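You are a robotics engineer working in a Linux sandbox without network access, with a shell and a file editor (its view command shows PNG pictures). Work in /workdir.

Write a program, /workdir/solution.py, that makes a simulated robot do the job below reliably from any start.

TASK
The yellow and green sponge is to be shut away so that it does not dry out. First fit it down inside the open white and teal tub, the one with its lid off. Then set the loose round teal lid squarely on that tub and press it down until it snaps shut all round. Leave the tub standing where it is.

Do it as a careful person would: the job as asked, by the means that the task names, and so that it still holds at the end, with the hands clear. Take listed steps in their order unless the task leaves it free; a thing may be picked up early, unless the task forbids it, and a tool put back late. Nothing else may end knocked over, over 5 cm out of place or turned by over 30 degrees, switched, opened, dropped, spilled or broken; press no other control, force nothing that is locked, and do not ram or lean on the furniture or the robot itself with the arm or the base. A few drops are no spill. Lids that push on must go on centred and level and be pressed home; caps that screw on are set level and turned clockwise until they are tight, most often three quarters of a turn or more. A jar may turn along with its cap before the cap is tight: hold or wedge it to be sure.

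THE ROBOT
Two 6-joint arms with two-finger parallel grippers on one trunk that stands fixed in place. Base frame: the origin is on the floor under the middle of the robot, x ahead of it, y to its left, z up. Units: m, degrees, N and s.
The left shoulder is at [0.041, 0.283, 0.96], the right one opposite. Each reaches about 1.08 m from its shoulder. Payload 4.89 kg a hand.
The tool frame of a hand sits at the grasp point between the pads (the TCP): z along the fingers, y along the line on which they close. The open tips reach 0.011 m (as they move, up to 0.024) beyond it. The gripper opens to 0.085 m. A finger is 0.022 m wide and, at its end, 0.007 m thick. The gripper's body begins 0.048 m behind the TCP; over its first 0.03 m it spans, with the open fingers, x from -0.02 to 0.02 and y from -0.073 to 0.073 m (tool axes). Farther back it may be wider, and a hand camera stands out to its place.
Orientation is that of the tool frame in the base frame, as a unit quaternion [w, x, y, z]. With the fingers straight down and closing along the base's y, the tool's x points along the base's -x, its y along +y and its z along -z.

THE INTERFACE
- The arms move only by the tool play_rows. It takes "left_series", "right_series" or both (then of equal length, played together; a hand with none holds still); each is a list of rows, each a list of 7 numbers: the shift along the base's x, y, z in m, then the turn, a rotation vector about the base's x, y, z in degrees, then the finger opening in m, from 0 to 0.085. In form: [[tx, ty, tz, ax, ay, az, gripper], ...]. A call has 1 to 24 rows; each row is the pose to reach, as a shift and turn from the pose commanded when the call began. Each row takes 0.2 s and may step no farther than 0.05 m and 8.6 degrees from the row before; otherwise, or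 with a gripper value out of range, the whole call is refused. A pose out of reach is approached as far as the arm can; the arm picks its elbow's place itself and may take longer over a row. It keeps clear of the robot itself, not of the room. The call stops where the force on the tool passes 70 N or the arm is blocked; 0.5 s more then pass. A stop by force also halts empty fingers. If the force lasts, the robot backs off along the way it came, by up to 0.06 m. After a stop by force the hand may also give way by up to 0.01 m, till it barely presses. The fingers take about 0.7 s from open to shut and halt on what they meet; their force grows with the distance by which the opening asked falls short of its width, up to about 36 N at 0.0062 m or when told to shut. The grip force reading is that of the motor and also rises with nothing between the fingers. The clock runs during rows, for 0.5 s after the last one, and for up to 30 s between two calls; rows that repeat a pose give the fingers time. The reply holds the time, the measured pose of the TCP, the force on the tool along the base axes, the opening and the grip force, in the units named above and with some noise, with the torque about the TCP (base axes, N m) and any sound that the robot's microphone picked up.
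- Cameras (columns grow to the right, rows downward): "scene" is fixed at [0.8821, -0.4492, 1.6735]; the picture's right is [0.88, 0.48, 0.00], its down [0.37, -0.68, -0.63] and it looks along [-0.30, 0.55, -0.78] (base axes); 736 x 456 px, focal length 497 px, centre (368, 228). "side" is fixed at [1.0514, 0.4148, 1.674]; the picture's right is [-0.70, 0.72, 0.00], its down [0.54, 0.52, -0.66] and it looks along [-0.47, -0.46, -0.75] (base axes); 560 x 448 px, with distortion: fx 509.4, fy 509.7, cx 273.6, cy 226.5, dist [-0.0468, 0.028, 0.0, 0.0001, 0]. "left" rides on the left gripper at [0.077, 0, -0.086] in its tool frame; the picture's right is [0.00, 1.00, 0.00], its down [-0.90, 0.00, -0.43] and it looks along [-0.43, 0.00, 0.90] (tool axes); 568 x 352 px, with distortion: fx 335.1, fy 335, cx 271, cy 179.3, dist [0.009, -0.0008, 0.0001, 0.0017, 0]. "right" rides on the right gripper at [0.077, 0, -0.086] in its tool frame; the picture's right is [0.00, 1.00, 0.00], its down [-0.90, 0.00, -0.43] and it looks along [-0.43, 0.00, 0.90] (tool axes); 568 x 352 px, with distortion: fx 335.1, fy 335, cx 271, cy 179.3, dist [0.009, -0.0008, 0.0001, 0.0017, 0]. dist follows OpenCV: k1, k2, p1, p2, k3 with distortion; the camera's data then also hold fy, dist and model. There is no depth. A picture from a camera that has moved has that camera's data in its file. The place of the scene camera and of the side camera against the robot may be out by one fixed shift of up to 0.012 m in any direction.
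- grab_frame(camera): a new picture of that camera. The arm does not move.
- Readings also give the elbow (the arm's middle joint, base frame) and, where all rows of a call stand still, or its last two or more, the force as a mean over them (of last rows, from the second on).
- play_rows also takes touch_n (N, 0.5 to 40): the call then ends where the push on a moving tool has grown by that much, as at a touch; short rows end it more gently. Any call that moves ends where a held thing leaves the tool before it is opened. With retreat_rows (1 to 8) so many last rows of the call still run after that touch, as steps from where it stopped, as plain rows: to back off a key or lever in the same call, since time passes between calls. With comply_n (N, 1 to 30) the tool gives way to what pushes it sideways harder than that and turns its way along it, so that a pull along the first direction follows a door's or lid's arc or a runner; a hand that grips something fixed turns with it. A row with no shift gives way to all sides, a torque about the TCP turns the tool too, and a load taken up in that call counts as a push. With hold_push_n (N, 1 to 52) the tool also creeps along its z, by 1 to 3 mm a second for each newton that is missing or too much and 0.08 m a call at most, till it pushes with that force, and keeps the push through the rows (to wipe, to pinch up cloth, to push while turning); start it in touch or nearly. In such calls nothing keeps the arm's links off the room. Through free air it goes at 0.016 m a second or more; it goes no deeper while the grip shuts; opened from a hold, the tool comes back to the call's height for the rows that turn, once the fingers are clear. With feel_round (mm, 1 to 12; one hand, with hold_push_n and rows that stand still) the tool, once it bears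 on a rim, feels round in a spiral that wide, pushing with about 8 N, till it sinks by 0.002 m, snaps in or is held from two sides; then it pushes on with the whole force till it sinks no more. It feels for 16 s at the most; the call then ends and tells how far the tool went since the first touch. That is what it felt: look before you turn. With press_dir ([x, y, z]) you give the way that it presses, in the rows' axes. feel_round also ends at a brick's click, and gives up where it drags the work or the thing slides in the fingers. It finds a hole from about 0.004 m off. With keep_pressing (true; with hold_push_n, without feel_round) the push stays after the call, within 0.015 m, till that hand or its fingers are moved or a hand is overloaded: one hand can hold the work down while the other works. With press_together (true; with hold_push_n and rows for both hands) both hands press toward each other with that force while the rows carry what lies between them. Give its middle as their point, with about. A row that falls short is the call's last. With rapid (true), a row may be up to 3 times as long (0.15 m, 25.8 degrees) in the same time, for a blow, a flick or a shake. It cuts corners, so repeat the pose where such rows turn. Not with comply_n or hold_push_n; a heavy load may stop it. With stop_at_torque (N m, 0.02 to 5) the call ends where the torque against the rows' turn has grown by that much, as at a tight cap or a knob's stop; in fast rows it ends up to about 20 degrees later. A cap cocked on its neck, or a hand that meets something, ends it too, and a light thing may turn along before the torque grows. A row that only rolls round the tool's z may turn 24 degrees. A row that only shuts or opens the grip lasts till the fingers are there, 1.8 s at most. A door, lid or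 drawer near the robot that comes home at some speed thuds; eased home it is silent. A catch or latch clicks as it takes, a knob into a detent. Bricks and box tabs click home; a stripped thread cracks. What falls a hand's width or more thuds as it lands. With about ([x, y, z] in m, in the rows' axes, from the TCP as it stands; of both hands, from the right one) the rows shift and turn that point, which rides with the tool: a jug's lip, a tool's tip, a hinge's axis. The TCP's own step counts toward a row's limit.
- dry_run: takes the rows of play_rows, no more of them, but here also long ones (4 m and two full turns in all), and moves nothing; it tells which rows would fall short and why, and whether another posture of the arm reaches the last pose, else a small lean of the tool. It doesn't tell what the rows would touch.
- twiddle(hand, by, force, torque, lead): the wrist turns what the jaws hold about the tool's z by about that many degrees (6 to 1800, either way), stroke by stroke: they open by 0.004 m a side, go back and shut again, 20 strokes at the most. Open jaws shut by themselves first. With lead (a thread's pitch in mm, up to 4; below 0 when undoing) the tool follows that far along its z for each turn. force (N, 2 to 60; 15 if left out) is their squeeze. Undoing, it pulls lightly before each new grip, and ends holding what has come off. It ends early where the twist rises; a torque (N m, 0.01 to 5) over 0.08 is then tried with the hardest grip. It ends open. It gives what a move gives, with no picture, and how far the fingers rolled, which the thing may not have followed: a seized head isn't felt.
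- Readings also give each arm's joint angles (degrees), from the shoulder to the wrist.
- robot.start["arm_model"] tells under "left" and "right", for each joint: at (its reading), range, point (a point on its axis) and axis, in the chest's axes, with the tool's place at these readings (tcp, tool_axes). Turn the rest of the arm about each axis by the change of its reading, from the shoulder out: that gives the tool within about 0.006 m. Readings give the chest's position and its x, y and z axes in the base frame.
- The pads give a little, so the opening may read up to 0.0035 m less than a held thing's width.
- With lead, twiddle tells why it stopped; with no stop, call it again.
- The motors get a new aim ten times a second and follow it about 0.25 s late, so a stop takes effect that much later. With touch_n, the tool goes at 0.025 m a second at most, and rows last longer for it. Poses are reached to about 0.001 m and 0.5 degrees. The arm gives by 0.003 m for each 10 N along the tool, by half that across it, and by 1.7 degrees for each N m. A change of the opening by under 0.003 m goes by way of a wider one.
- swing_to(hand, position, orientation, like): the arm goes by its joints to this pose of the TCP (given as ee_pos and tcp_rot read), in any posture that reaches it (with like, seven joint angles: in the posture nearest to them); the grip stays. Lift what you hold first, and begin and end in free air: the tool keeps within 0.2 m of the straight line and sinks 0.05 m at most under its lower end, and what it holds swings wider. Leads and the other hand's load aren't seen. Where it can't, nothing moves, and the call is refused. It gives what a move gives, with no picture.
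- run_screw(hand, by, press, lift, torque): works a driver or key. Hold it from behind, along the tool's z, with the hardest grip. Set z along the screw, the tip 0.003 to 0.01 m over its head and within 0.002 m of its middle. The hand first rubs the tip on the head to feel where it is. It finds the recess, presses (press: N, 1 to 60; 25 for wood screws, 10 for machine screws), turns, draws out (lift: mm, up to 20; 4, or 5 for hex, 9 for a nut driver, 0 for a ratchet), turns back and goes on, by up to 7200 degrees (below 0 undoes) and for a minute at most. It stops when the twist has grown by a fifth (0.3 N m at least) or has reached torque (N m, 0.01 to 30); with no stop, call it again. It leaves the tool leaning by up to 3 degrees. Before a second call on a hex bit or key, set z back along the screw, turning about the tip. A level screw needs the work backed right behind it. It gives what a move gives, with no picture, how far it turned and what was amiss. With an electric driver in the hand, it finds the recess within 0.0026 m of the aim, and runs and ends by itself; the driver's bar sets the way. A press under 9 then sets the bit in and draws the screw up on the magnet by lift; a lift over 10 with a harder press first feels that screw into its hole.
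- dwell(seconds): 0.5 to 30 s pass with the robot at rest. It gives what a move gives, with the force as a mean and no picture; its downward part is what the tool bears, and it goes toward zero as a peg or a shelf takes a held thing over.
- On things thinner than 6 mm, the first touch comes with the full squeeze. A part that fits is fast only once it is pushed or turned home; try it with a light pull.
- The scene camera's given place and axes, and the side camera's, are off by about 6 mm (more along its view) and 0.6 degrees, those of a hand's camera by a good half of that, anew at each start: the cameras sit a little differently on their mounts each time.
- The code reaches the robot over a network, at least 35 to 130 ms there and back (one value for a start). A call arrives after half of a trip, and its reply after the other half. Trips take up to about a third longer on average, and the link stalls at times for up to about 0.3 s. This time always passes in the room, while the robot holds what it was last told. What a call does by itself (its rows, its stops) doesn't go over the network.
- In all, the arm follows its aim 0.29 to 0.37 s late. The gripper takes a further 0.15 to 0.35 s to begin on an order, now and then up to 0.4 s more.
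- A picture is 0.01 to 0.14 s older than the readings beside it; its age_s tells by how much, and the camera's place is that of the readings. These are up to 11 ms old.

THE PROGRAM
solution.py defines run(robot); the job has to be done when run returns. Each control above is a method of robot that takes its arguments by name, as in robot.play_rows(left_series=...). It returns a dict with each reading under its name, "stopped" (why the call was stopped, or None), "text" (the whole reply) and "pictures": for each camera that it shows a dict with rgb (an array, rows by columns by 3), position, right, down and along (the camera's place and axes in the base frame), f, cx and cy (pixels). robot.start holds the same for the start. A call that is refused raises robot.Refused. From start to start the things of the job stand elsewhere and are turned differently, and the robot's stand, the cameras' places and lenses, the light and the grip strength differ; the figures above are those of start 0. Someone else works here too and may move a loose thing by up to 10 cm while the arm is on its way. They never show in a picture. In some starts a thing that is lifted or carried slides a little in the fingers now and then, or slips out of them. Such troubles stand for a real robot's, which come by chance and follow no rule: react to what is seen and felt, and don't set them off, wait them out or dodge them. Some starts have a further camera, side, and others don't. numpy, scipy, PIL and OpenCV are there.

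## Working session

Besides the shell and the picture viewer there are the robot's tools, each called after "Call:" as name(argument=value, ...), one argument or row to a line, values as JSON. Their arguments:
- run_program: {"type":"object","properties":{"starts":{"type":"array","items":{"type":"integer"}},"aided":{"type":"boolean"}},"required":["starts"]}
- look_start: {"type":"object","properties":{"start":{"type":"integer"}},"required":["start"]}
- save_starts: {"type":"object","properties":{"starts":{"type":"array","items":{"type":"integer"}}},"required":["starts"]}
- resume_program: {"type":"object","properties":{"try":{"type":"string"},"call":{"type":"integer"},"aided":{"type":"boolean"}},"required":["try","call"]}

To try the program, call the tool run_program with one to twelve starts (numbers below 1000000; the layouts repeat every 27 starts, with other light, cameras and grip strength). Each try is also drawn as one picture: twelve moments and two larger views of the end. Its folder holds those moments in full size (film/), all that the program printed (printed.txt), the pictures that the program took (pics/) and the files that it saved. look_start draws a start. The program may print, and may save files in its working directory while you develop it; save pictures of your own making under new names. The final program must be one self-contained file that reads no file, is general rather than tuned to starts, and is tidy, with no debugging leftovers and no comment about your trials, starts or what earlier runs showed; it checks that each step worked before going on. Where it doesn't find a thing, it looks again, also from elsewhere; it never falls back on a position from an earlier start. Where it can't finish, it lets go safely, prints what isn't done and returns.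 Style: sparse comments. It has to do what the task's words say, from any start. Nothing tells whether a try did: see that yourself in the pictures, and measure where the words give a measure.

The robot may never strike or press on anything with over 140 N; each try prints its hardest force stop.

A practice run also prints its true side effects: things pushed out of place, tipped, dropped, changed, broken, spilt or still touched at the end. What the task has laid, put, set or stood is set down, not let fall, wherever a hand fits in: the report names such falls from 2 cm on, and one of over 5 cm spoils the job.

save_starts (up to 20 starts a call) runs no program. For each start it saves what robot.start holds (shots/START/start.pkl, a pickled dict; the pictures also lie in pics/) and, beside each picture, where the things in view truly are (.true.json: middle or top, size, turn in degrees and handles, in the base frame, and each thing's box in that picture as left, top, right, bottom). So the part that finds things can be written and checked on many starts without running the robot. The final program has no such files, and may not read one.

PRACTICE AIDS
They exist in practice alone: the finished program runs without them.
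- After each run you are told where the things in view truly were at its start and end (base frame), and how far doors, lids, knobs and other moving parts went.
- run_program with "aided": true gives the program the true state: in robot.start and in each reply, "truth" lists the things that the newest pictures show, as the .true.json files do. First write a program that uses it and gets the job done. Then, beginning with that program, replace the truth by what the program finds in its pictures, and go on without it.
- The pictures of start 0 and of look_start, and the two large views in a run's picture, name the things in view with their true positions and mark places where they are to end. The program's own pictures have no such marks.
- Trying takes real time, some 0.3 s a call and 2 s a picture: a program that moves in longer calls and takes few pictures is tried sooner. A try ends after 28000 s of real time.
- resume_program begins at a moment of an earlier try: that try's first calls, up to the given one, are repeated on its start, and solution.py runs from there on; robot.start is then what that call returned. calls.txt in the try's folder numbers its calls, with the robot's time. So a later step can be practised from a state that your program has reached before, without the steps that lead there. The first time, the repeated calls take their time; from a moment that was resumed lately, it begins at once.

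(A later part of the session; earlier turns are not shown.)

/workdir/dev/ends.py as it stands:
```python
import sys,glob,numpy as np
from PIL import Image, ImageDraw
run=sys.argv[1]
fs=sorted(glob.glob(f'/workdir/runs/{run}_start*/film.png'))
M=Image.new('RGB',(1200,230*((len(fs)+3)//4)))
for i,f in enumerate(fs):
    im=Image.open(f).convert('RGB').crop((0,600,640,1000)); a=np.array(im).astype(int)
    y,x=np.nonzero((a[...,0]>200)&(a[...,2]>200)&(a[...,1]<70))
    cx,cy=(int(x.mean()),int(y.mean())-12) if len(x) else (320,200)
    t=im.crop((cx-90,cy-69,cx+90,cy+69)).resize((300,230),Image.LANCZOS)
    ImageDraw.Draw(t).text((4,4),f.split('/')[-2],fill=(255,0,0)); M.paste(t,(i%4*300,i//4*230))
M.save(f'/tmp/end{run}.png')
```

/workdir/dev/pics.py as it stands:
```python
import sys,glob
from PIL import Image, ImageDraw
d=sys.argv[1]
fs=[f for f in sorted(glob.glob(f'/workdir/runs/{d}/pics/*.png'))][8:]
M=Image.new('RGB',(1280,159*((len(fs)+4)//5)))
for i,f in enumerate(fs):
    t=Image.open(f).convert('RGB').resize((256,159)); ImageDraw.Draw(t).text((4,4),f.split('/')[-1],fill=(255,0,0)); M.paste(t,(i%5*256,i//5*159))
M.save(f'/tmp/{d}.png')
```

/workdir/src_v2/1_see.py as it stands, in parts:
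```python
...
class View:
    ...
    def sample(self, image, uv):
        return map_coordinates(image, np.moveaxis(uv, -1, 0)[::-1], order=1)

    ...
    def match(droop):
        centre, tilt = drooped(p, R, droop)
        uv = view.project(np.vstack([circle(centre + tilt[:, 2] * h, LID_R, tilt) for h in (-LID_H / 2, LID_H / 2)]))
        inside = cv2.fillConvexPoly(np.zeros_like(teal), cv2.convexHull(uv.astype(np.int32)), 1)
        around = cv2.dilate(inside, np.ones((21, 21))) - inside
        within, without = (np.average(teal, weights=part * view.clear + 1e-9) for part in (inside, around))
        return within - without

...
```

Call:
run_program(
  starts=[411801,912941,516848,58043,129658,196381,713891,196143,520145,689331,123636,35276],
)

```text
start 411801: the program ran to its end; ended at 263 s after 116 calls; force stops 0; side effects: none; picture: runs/041_start411801/film.png
truly, at the start (base frame, m): sponge middle [0.8, -0.111, 0.874]; stain powder tub middle [0.79, 0.054, 0.921], turned 136.0 degrees
truly, at the end (base frame, m): sponge middle [0.78, 0.047, 0.909]; stain powder tub middle [0.789, 0.054, 0.921], turned 135.0 degrees
truly, parts that move: top drawer slides from 0 (shut) to 440 (open) mm: 0 at the start, 0 to 0 on the way, 0 at the end; right cupboard door turns from 0 (shut) to 95 (open) degrees: 0 at the start, 0 to 0 on the way, 0 at the end
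The sponge is in the tub and the lid has snapped shut.

start 912941: the program ran to its end; ended at 245 s after 113 calls; force stops 0; side effects: none; picture: runs/041_start912941/film.png
truly, at the start (base frame, m): sponge middle [0.803, -0.368, 0.874]; stain powder tub middle [0.768, -0.17, 0.921], turned -141.0 degrees
truly, at the end (base frame, m): sponge middle [0.761, -0.179, 0.909]; stain powder tub middle [0.769, -0.174, 0.921], turned -142.0 degrees; lid middle [0.769, -0.174, 0.982], turned -130.0 degrees
truly, parts that move: top drawer slides from 0 (shut) to 440 (open) mm: 0 at the start, 0 to 0 on the way, 0 at the end; second drawer slides from 0 (shut) to 440 (open) mm: 0 at the start, 0 to 0 on the way, 0 at the end; right cupboard door turns from 0 (shut) to 95 (open) degrees: 0 at the start, 0 to 0 on the way, 0 at the end
The sponge is in the tub and the lid has snapped shut.

start 516848: the program ran to its end; ended at 258 s after 116 calls; force stops 0; side effects: none; picture: runs/041_start516848/film.png
truly, at the start (base frame, m): sponge middle [0.847, -0.164, 0.874]; stain powder tub middle [0.808, 0.068, 0.921], turned 46.0 degrees
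truly, at the end (base frame, m): sponge middle [0.799, 0.068, 0.91]; stain powder tub middle [0.805, 0.067, 0.921], turned 46.0 degrees
truly, parts that move: top drawer slides from 0 (shut) to 440 (open) mm: 0 at the start, 0 to 0 on the way, 0 at the end; right cupboard door turns from 0 (shut) to 95 (open) degrees: 0 at the start, 0 to 0 on the way, 0 at the end
The sponge is in the tub and the lid has snapped shut.

start 58043: the program ran to its end; ended at 316 s after 142 calls; force stops 0; side effects: none; picture: runs/041_start58043/film.png
truly, at the start (base frame, m): sponge middle [0.905, -0.262, 0.874]; stain powder tub middle [0.889, -0.08, 0.921], turned 50.0 degrees
truly, at the end (base frame, m): sponge middle [0.878, -0.078, 0.909]; stain powder tub middle [0.887, -0.08, 0.921], turned 53.0 degrees
truly, parts that move: top drawer slides from 0 (shut) to 440 (open) mm: 0 at the start, 0 to 0 on the way, 0 at the end; second drawer slides from 0 (shut) to 440 (open) mm: 0 at the start, 0 to 0 on the way, 0 at the end; right cupboard door turns from 0 (shut) to 95 (open) degrees: 0 at the start, 0 to 0 on the way, 0 at the end
The sponge is in the tub and the lid has snapped shut.

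start 129658: the program ran to its end; ended at 319 s after 138 calls; force stops 0; side effects: none; picture: runs/041_start129658/film.png
truly, at the start (base frame, m): sponge middle [0.924, -0.208, 0.874]; stain powder tub middle [0.87, -0.04, 0.921], turned 2.0 degrees
truly, at the end (base frame, m): sponge middle [0.857, -0.043, 0.909]; stain powder tub middle [0.868, -0.041, 0.921], turned 2.0 degrees
truly, parts that move: top drawer slides from 0 (shut) to 440 (open) mm: 0 at the start, 0 to 0 on the way, 0 at the end; second drawer slides from 0 (shut) to 440 (open) mm: 0 at the start, 0 to 0 on the way, 0 at the end; right cupboard door turns from 0 (shut) to 95 (open) degrees: 0 at the start, 0 to 0 on the way, 0 at the end
The sponge is in the tub and the lid has snapped shut.

start 196381: the program ran to its end; ended at 264 s after 115 calls; force stops 0; side effects: none; picture: runs/041_start196381/film.png
truly, at the start (base frame, m): sponge middle [0.866, -0.474, 0.874]; stain powder tub middle [0.945, -0.091, 0.921], turned 27.0 degrees
truly, at the end (base frame, m): sponge middle [0.931, -0.096, 0.909]; stain powder tub middle [0.94, -0.094, 0.921], turned 26.0 degrees
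truly, parts that move: top drawer slides from 0 (shut) to 440 (open) mm: 0 at the start, 0 to 0 on the way, 0 at the end; second drawer slides from 0 (shut) to 440 (open) mm: 0 at the start, 0 to 0 on the way, 0 at the end; right cupboard door turns from 0 (shut) to 95 (open) degrees: 0 at the start, 0 to 0 on the way, 0 at the end
The sponge is in the tub and the lid has snapped shut.

start 713891: the program ran to its end; ended at 291 s after 128 calls; force stops 0; side effects: none; picture: runs/041_start713891/film.png
truly, at the start (base frame, m): sponge middle [0.913, -0.165, 0.874]; stain powder tub middle [0.841, 0.048, 0.921], turned 100.0 degrees
truly, at the end (base frame, m): sponge middle [0.834, 0.05, 0.909]; stain powder tub middle [0.842, 0.048, 0.921], turned 99.0 degrees
truly, parts that move: top drawer slides from 0 (shut) to 440 (open) mm: 0 at the start, 0 to 0 on the way, 0 at the end; right cupboard door turns from 0 (shut) to 95 (open) degrees: 0 at the start, 0 to 0 on the way, 0 at the end
The sponge is in the tub and the lid has snapped shut.

start 196143: the program ran to its end; ended at 264 s after 118 calls; force stops 0; side effects: none; picture: runs/041_start196143/film.png
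truly, at the start (base frame, m): sponge middle [0.697, -0.12, 0.874]; stain powder tub middle [0.778, 0.031, 0.921], turned 76.0 degrees; lid middle [0.77, 0.2, 0.863], turned -90.0 degrees
truly, at the end (base frame, m): sponge middle [0.767, 0.023, 0.91]; stain powder tub middle [0.777, 0.028, 0.921], turned 75.0 degrees
truly, parts that move: top drawer slides from 0 (shut) to 440 (open) mm: 0 at the start, 0 to 0 on the way, 0 at the end; right cupboard door turns from 0 (shut) to 95 (open) degrees: 0 at the start, 0 to 0 on the way, 0 at the end
The sponge is in the tub and the lid has snapped shut.

start 520145: the program ran to its end; ended at 239 s after 111 calls; force stops 0; side effects: none; picture: runs/041_start520145/film.png
truly, at the start (base frame, m): sponge middle [0.803, -0.368, 0.874]; stain powder tub middle [0.768, -0.17, 0.921], turned -141.0 degrees
truly, at the end (base frame, m): sponge middle [0.76, -0.18, 0.909]; stain powder tub middle [0.767, -0.173, 0.921], turned -142.0 degrees; lid middle [0.767, -0.173, 0.982], turned -130.0 degrees
truly, parts that move: top drawer slides from 0 (shut) to 440 (open) mm: 0 at the start, 0 to 0 on the way, 0 at the end; second drawer slides from 0 (shut) to 440 (open) mm: 0 at the start, 0 to 0 on the way, 0 at the end; right cupboard door turns from 0 (shut) to 95 (open) degrees: 0 at the start, 0 to 0 on the way, 0 at the end
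The sponge is in the tub and the lid has snapped shut.

start 689331: the program ran to its end; ended at 256 s after 115 calls; force stops 0; side effects: none; picture: runs/041_start689331/film.png
truly, at the start (base frame, m): sponge middle [0.846, -0.383, 0.874]; stain powder tub middle [0.75, 0.03, 0.921], turned 132.0 degrees
truly, at the end (base frame, m): sponge middle [0.74, 0.026, 0.91]; stain powder tub middle [0.749, 0.027, 0.921], turned 133.0 degrees
truly, parts that move: top drawer slides from 0 (shut) to 440 (open) mm: 0 at the start, 0 to 0 on the way, 0 at the end; right cupboard door turns from 0 (shut) to 95 (open) degrees: 0 at the start, 0 to 0 on the way, 0 at the end
The sponge is in the tub and the lid has snapped shut.

start 123636: the program ran to its end; ended at 267 s after 115 calls; force stops 0; side effects: none; picture: runs/041_start123636/film.png
truly, at the start (base frame, m): sponge middle [0.821, -0.33, 0.874]; stain powder tub middle [0.894, -0.056, 0.921], turned -81.0 degrees
truly, at the end (base frame, m): sponge middle [0.879, -0.061, 0.909]; stain powder tub middle [0.89, -0.058, 0.921], turned -79.0 degrees
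truly, parts that move: top drawer slides from 0 (shut) to 440 (open) mm: 0 at the start, 0 to 0 on the way, 0 at the end; second drawer slides from 0 (shut) to 440 (open) mm: 0 at the start, 0 to 0 on the way, 0 at the end; right cupboard door turns from 0 (shut) to 95 (open) degrees: 0 at the start, 0 to 0 on the way, 0 at the end
The sponge is in the tub and the lid has snapped shut.

start 35276: the program ran to its end; ended at 257 s after 116 calls; force stops 0; side effects: none; picture: runs/041_start35276/film.png
truly, at the start (base frame, m): sponge middle [0.847, -0.164, 0.874]; stain powder tub middle [0.808, 0.068, 0.921], turned 46.0 degrees
truly, at the end (base frame, m): sponge middle [0.798, 0.064, 0.909]; stain powder tub middle [0.808, 0.066, 0.921], turned 45.0 degrees
truly, parts that move: top drawer slides from 0 (shut) to 440 (open) mm: 0 at the start, 0 to 0 on the way, 0 at the end; right cupboard door turns from 0 (shut) to 95 (open) degrees: 0 at the start, 0 to 0 on the way, 0 at the end
The sponge is in the tub and the lid has snapped shut.
```

```bash
cd /workdir && python3 dev/held.py 041; python3 dev/ends.py 041; cp solution.py dev/final_v3.py; rm -rf src_v3; cp -r src src_v3; ls /tmp/end041.png
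```

```text
041_start123636 pictures 24 droops [6, 6]
041_start129658 pictures 26 droops [0, 0]
041_start196143 pictures 24 droops [3, 0]
041_start196381 pictures 24 droops [0, 0]
041_start35276 pictures 24 droops [21, 21]
041_start411801 pictures 24 droops [6, 6]
041_start516848 pictures 24 droops [24, 21]
041_start520145 pictures 24 droops [0, 0]
041_start58043 pictures 28 droops [0, 0]
041_start689331 pictures 24 droops [0, 0]
041_start713891 pictures 24 droops [21, 21]
041_start912941 pictures 24 droops [3, 3]
/tmp/end041.png
```

View /tmp/end041.png

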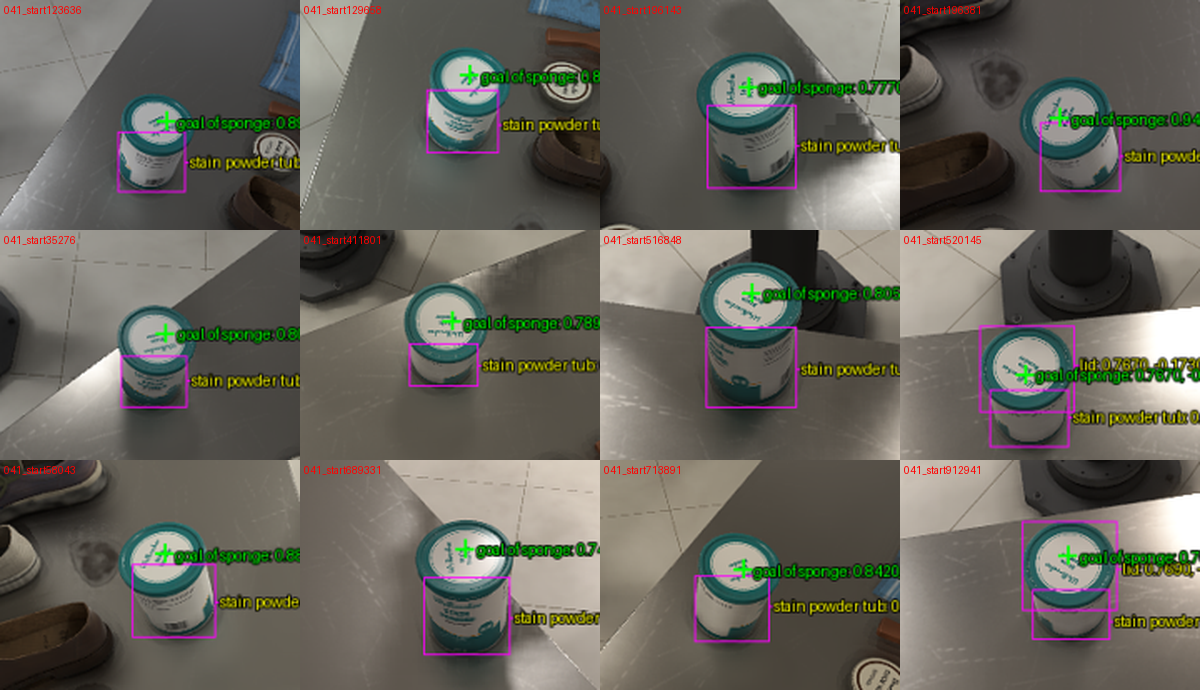

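```bash
cd /workdir && for s in 58043 129658 713891; do echo == $s; cat runs/041_start$s/printed.txt; grep -n -iE "stop|snap|click|thud|left the" runs/041_start$s/calls.txt | cut -c1-220 | head -40; done; head -5 runs/041_start58043/calls.txt | cut -c1-250; python3 dev/pics.py 041_start58043; python3 dev/pics.py 041_start129658
```

```text
== 58043
The sponge is in the tub and the lid has snapped shut.
== 129658
The sponge is in the tub and the lid has snapped shut.
== 713891
The sponge is in the tub and the lid has snapped shut.
1 3.0 s play_rows
2 6.2 s play_rows
3 6.3 s grab_frame
4 6.5 s grab_frame
5 6.7 s grab_frame
```

View /tmp/041_start58043.png

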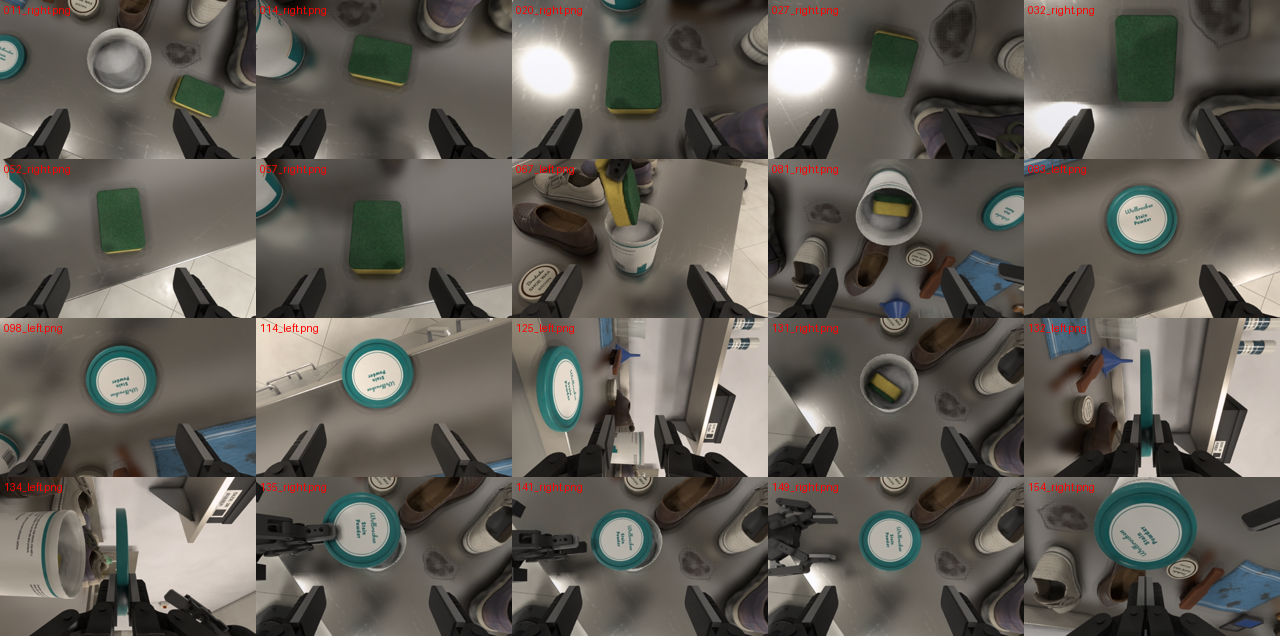

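View /tmp/041_start129658.png

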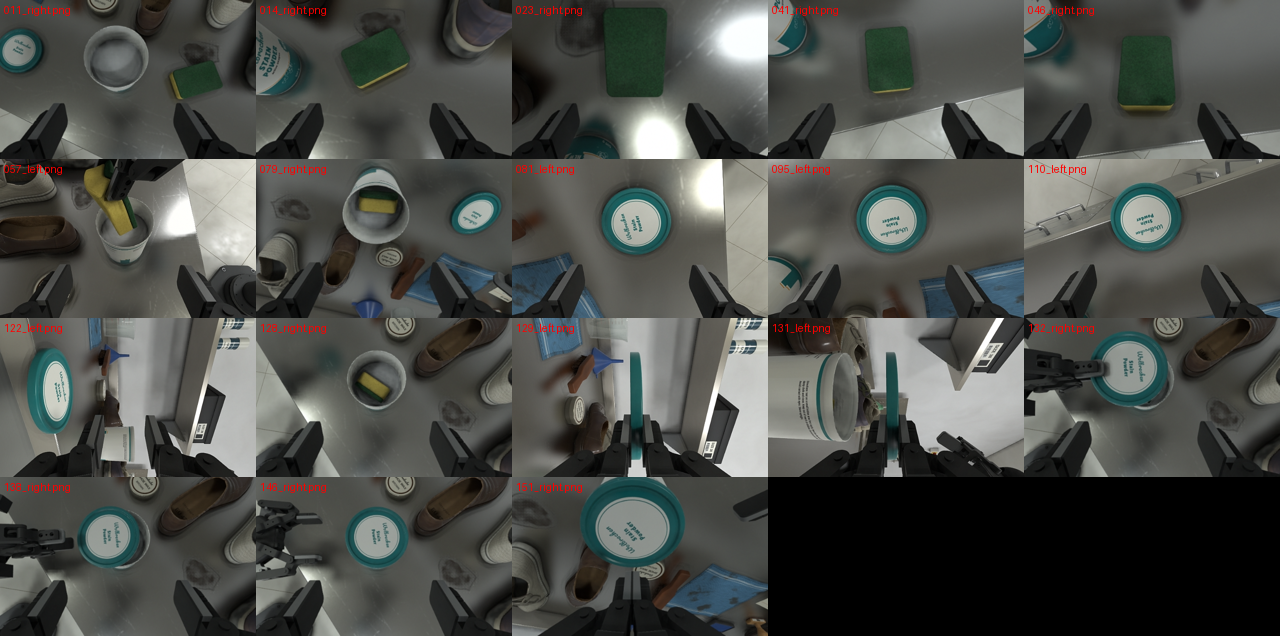

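```bash
cd /workdir && python3 - <<'E'
import os,re,random
used={int(m.group(1)) for d in os.listdir('runs') if (m:=re.match(r'\d+_start(\d+)$',d))}
done={s%27 for s in [411801, 912941, 516848, 58043, 129658, 196381, 713891, 196143, 520145, 689331, 123636, 35276]}
rest=[l for l in range(27) if l not in done]
print(sorted(done),rest)
random.seed(77)
out=[]
for l in rest+random.sample(range(27),24-len(rest)):
    while True:
        s=27*random.randrange(200,37000)+l
        if s not in used and s not in out: break
    out.append(s)
print(out[:12]);print(out[12:])
E
```

```text
[3, 4, 10, 11, 14, 15, 17, 20, 21, 24] [0, 1, 2, 5, 6, 7, 8, 9, 12, 13, 16, 18, 19, 22, 23, 25, 26]
[522639, 848071, 992576, 426200, 262797, 989017, 891224, 9702, 500754, 55579, 885103, 310950]
[343783, 903091, 692951, 328993, 591974, 574261, 212957, 159661, 980349, 466081, 950261, 836436]
```

Call:
run_program(
  starts=[522639,848071,992576,426200,262797,989017,891224,9702,500754,55579,885103,310950],
)

```text
start 522639: the program ran to its end; ended at 265 s after 120 calls; force stops 0; side effects: none; picture: runs/042_start522639/film.png
truly, at the start (base frame, m): sponge middle [0.868, -0.094, 0.874]; stain powder tub middle [0.735, 0.004, 0.921], turned 56.0 degrees
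truly, at the end (base frame, m): sponge middle [0.725, -0.007, 0.909]; stain powder tub middle [0.731, 0.002, 0.921], turned 58.0 degrees
truly, parts that move: top drawer slides from 0 (shut) to 440 (open) mm: 0 at the start, 0 to 0 on the way, 0 at the end; second drawer slides from 0 (shut) to 440 (open) mm: 0 at the start, 0 to 0 on the way, 0 at the end; right cupboard door turns from 0 (shut) to 95 (open) degrees: 0 at the start, 0 to 0 on the way, 0 at the end
The sponge is in the tub and the lid has snapped shut.

start 848071: the program ran to its end; ended at 248 s after 112 calls; force stops 0; side effects: none; picture: runs/042_start848071/film.png
truly, at the start (base frame, m): sponge middle [0.896, -0.232, 0.874]; stain powder tub middle [0.863, -0.033, 0.921], turned -112.0 degrees; lid middle [0.82, 0.2, 0.863], turned -90.0 degrees
truly, at the end (base frame, m): sponge middle [0.852, -0.041, 0.909]; stain powder tub middle [0.86, -0.035, 0.921], turned -112.0 degrees
truly, parts that move: top drawer slides from 0 (shut) to 440 (open) mm: 0 at the start, 0 to 0 on the way, 0 at the end; second drawer slides from 0 (shut) to 440 (open) mm: 0 at the start, 0 to 0 on the way, 0 at the end; right cupboard door turns from 0 (shut) to 95 (open) degrees: 0 at the start, 0 to 0 on the way, 0 at the end
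The sponge is in the tub and the lid has snapped shut.

start 992576: the program ran to its end; ended at 272 s after 118 calls; force stops 0; side effects: none; picture: runs/042_start992576/film.png
truly, at the start (base frame, m): sponge middle [0.963, -0.112, 0.874]; stain powder tub middle [0.928, 0.112, 0.921], turned -8.0 degrees
truly, at the end (base frame, m): sponge middle [0.93, 0.107, 0.909]; stain powder tub middle [0.925, 0.107, 0.921], turned -5.0 degrees
truly, parts that move: top drawer slides from 0 (shut) to 440 (open) mm: 0 at the start, 0 to 0 on the way, 0 at the end; right cupboard door turns from 0 (shut) to 95 (open) degrees: 0 at the start, 0 to 0 on the way, 0 at the end
The sponge is in the tub and the lid has snapped shut.

start 426200: the program ran to its end; ended at 263 s after 114 calls; force stops 0; side effects: none; picture: runs/042_start426200/film.png
truly, at the start (base frame, m): sponge middle [0.763, -0.29, 0.874]; stain powder tub middle [0.82, 0.023, 0.921], turned 57.0 degrees
truly, at the end (base frame, m): sponge middle [0.808, 0.016, 0.909]; stain powder tub middle [0.818, 0.021, 0.921], turned 59.0 degrees
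truly, parts that move: top drawer slides from 0 (shut) to 440 (open) mm: 0 at the start, 0 to 0 on the way, 0 at the end; right cupboard door turns from 0 (shut) to 95 (open) degrees: 0 at the start, 0 to 0 on the way, 0 at the end
The sponge is in the tub and the lid has snapped shut.

start 262797: the program ran to its end; ended at 262 s after 116 calls; force stops 0; side effects: none; picture: runs/042_start262797/film.png
truly, at the start (base frame, m): sponge middle [0.813, -0.227, 0.874]; stain powder tub middle [0.886, -0.095, 0.921], turned -107.0 degrees
truly, at the end (base frame, m): sponge middle [0.875, -0.105, 0.909]; stain powder tub middle [0.884, -0.097, 0.921], turned -106.0 degrees
truly, parts that move: top drawer slides from 0 (shut) to 440 (open) mm: 0 at the start, 0 to 0 on the way, 0 at the end; second drawer slides from 0 (shut) to 440 (open) mm: 0 at the start, 0 to 0 on the way, 0 at the end; right cupboard door turns from 0 (shut) to 95 (open) degrees: 0 at the start, 0 to 0 on the way, 0 at the end
The sponge is in the tub and the lid has snapped shut.

start 989017: the program ran to its end; ended at 271 s after 118 calls; force stops 0; side effects: none; picture: runs/042_start989017/film.png
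truly, at the start (base frame, m): sponge middle [0.909, -0.138, 0.874]; stain powder tub middle [0.776, 0.083, 0.921], turned -43.0 degrees
truly, at the end (base frame, m): sponge middle [0.769, 0.076, 0.909]; stain powder tub middle [0.776, 0.082, 0.921], turned -44.0 degrees; lid middle [0.776, 0.082, 0.982], turned -118.0 degrees
truly, parts that move: top drawer slides from 0 (shut) to 440 (open) mm: 0 at the start, 0 to 0 on the way, 0 at the end; right cupboard door turns from 0 (shut) to 95 (open) degrees: 0 at the start, 0 to 0 on the way, 0 at the end
The sponge is in the tub and the lid has snapped shut.

start 891224: the program ran to its end; ended at 257 s after 115 calls; force stops 0; side effects: none; picture: runs/042_start891224/film.png
truly, at the start (base frame, m): sponge middle [0.743, -0.255, 0.874]; stain powder tub middle [0.895, -0.036, 0.921], turned 144.0 degrees
truly, at the end (base frame, m): sponge middle [0.883, -0.04, 0.909]; stain powder tub middle [0.892, -0.036, 0.921], turned 146.0 degrees
truly, parts that move: top drawer slides from 0 (shut) to 440 (open) mm: 0 at the start, 0 to 0 on the way, 0 at the end; second drawer slides from 0 (shut) to 440 (open) mm: 0 at the start, 0 to 0 on the way, 0 at the end; right cupboard door turns from 0 (shut) to 95 (open) degrees: 0 at the start, 0 to 0 on the way, 0 at the end
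The sponge is in the tub and the lid has snapped shut.

start 9702: the program ran to its end; ended at 299 s after 136 calls; force stops 0; side effects: none; picture: runs/042_start9702/film.png
truly, at the start (base frame, m): sponge middle [0.825, -0.27, 0.874]; stain powder tub middle [0.895, 0.02, 0.921], turned -117.0 degrees
truly, at the end (base frame, m): sponge middle [0.882, 0.028, 0.91]; stain powder tub middle [0.891, 0.021, 0.921], turned -116.0 degrees
truly, parts that move: top drawer slides from 0 (shut) to 440 (open) mm: 0 at the start, 0 to 0 on the way, 0 at the end; right cupboard door turns from 0 (shut) to 95 (open) degrees: 0 at the start, 0 to 0 on the way, 0 at the end
The sponge is in the tub and the lid has snapped shut.

start 500754: the program ran to its end; ended at 267 s after 120 calls; force stops 0; side effects: none; picture: runs/042_start500754/film.png
truly, at the start (base frame, m): sponge middle [0.712, -0.135, 0.874]; stain powder tub middle [0.703, 0.108, 0.921], turned -77.0 degrees
truly, at the end (base frame, m): sponge middle [0.692, 0.103, 0.909]; stain powder tub middle [0.702, 0.106, 0.921], turned -78.0 degrees; lid middle [0.702, 0.106, 0.982], turned -118.0 degrees
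truly, parts that move: top drawer slides from 0 (shut) to 440 (open) mm: 0 at the start, 0 to 0 on the way, 0 at the end; second drawer slides from 0 (shut) to 440 (open) mm: 0 at the start, 0 to 0 on the way, 0 at the end; right cupboard door turns from 0 (shut) to 95 (open) degrees: 0 at the start, 0 to 0 on the way, 0 at the end
The sponge is in the tub and the lid has snapped shut.

start 55579: the program ran to its end; ended at 241 s after 113 calls; force stops 0; side effects: none; picture: runs/042_start55579/film.png
truly, at the start (base frame, m): sponge middle [0.727, -0.149, 0.874]; stain powder tub middle [0.723, 0.055, 0.921], turned 30.0 degrees; lid middle [0.77, 0.2, 0.863], turned -90.0 degrees
truly, at the end (base frame, m): sponge middle [0.716, 0.051, 0.909]; stain powder tub middle [0.723, 0.054, 0.921], turned 30.0 degrees; lid middle [0.723, 0.054, 0.982], turned -120.0 degrees
truly, parts that move: top drawer slides from 0 (shut) to 440 (open) mm: 0 at the start, 0 to 0 on the way, 0 at the end; right cupboard door turns from 0 (shut) to 95 (open) degrees: 0 at the start, 0 to 0 on the way, 0 at the end
The sponge is in the tub and the lid has snapped shut.

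start 885103: the program ran to its end; ended at 152 s after 100 calls; force stops 0; side effects: none; picture: runs/042_start885103/film.png
truly, at the start (base frame, m): sponge middle [0.839, -0.155, 0.874]; stain powder tub middle [0.847, 0.066, 0.921], turned 69.0 degrees
truly, at the end (base frame, m): sponge middle [0.839, -0.155, 0.874]; stain powder tub middle [0.847, 0.066, 0.921], turned 69.0 degrees; lid middle [0.77, 0.25, 0.863], turned -90.0 degrees
truly, parts that move: top drawer slides from 0 (shut) to 440 (open) mm: 0 at the start, 0 to 0 on the way, 0 at the end
Not done: the sponge is not in the tub and the lid is not on (the sponge would not go into the tub).

start 310950: the program ran to its end; ended at 259 s after 117 calls; force stops 0; side effects: none; picture: runs/042_start310950/film.png
truly, at the start (base frame, m): sponge middle [0.706, -0.201, 0.874]; stain powder tub middle [0.83, 0.093, 0.921], turned 129.0 degrees
truly, at the end (base frame, m): sponge middle [0.826, 0.083, 0.909]; stain powder tub middle [0.83, 0.091, 0.921], turned 129.0 degrees
truly, parts that move: top drawer slides from 0 (shut) to 440 (open) mm: 0 at the start, 0 to 0 on the way, 0 at the end; right cupboard door turns from 0 (shut) to 95 (open) degrees: 0 at the start, 0 to 0 on the way, 0 at the end
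The sponge is in the tub and the lid has snapped shut.
```

```bash
cd /workdir && cat runs/042_start885103/calls.txt | tr '\n' ';' | cut -c1-3000; echo; ls runs/042_start885103/pics | grep png | tr '\n' ' '; python3 dev/pics.py 042_start885103
```

```text
1 2.9 s play_rows;2 6.1 s play_rows;3 6.2 s grab_frame;4 6.4 s grab_frame;5 6.5 s grab_frame;6 6.8 s grab_frame;7 16.7 s play_rows;8 18.7 s play_rows;9 18.8 s grab_frame;10 23.5 s play_rows;11 23.6 s grab_frame;12 27.1 s play_rows;13 32.5 s play_rows;14 33.4 s play_rows;15 33.5 s grab_frame;16 35.5 s play_rows;17 36.5 s play_rows;18 37.5 s play_rows;19 37.6 s grab_frame;20 39.7 s play_rows;21 40.7 s play_rows;22 41.7 s play_rows;23 41.8 s grab_frame;24 43.8 s play_rows;25 44.8 s play_rows;26 45.8 s play_rows;27 45.9 s grab_frame;28 47.9 s play_rows;29 48.9 s play_rows;30 49.9 s play_rows;31 50.0 s grab_frame;32 52.0 s play_rows;33 53.0 s play_rows;34 54.0 s play_rows;35 54.1 s grab_frame;36 56.1 s play_rows;37 57.1 s play_rows;38 58.1 s play_rows;39 58.2 s grab_frame;40 60.3 s play_rows;41 61.3 s play_rows;42 62.2 s play_rows;43 62.4 s grab_frame;44 64.4 s play_rows;45 65.4 s play_rows;46 66.4 s play_rows;47 66.5 s grab_frame;48 68.5 s play_rows;49 69.5 s play_rows;50 70.5 s play_rows;51 70.6 s grab_frame;52 76.2 s play_rows;53 78.4 s play_rows;54 84.1 s play_rows;55 85.7 s play_rows;56 90.3 s play_rows;57 90.4 s grab_frame;58 96.0 s play_rows;59 101.4 s play_rows;60 102.4 s play_rows;61 102.5 s grab_frame;62 104.5 s play_rows;63 105.5 s play_rows;64 106.5 s play_rows;65 106.6 s grab_frame;66 108.6 s play_rows;67 109.6 s play_rows;68 110.5 s play_rows;69 110.8 s grab_frame;70 112.8 s play_rows;71 113.8 s play_rows;72 114.8 s play_rows;73 114.8 s grab_frame;74 116.9 s play_rows;75 117.9 s play_rows;76 118.8 s play_rows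;77 118.9 s grab_frame;78 121.0 s play_rows;79 122.0 s play_rows;80 122.9 s play_rows;81 123.0 s grab_frame;82 125.0 s play_rows;83 126.0 s play_rows;84 127.0 s play_rows;85 127.1 s grab_frame;86 129.1 s play_rows;87 130.1 s play_rows;88 131.0 s play_rows;89 131.1 s grab_frame;90 133.2 s play_rows;91 134.2 s play_rows;92 135.1 s play_rows;93 135.2 s grab_frame;94 137.2 s play_rows;95 138.2 s play_rows;96 139.2 s play_rows;97 139.3 s grab_frame;98 144.6 s play_rows;99 150.2 s play_rows;100 151.7 s play_rows;

000_left.png 000_right.png 000_scene.png 000_side.png 004_scene.png 005_side.png 006_left.png 007_right.png 011_left.png 014_right.png 019_right.png 024_right.png 028_right.png 033_right.png 038_right.png 043_right.png 047_right.png 052_right.png 057_right.png 062_right.png 071_right.png 077_right.png 081_right.png 086_right.png 091_right.png 095_right.png 100_right.png 104_right.png 109_right.png 113_right.png 118_right.png 
```

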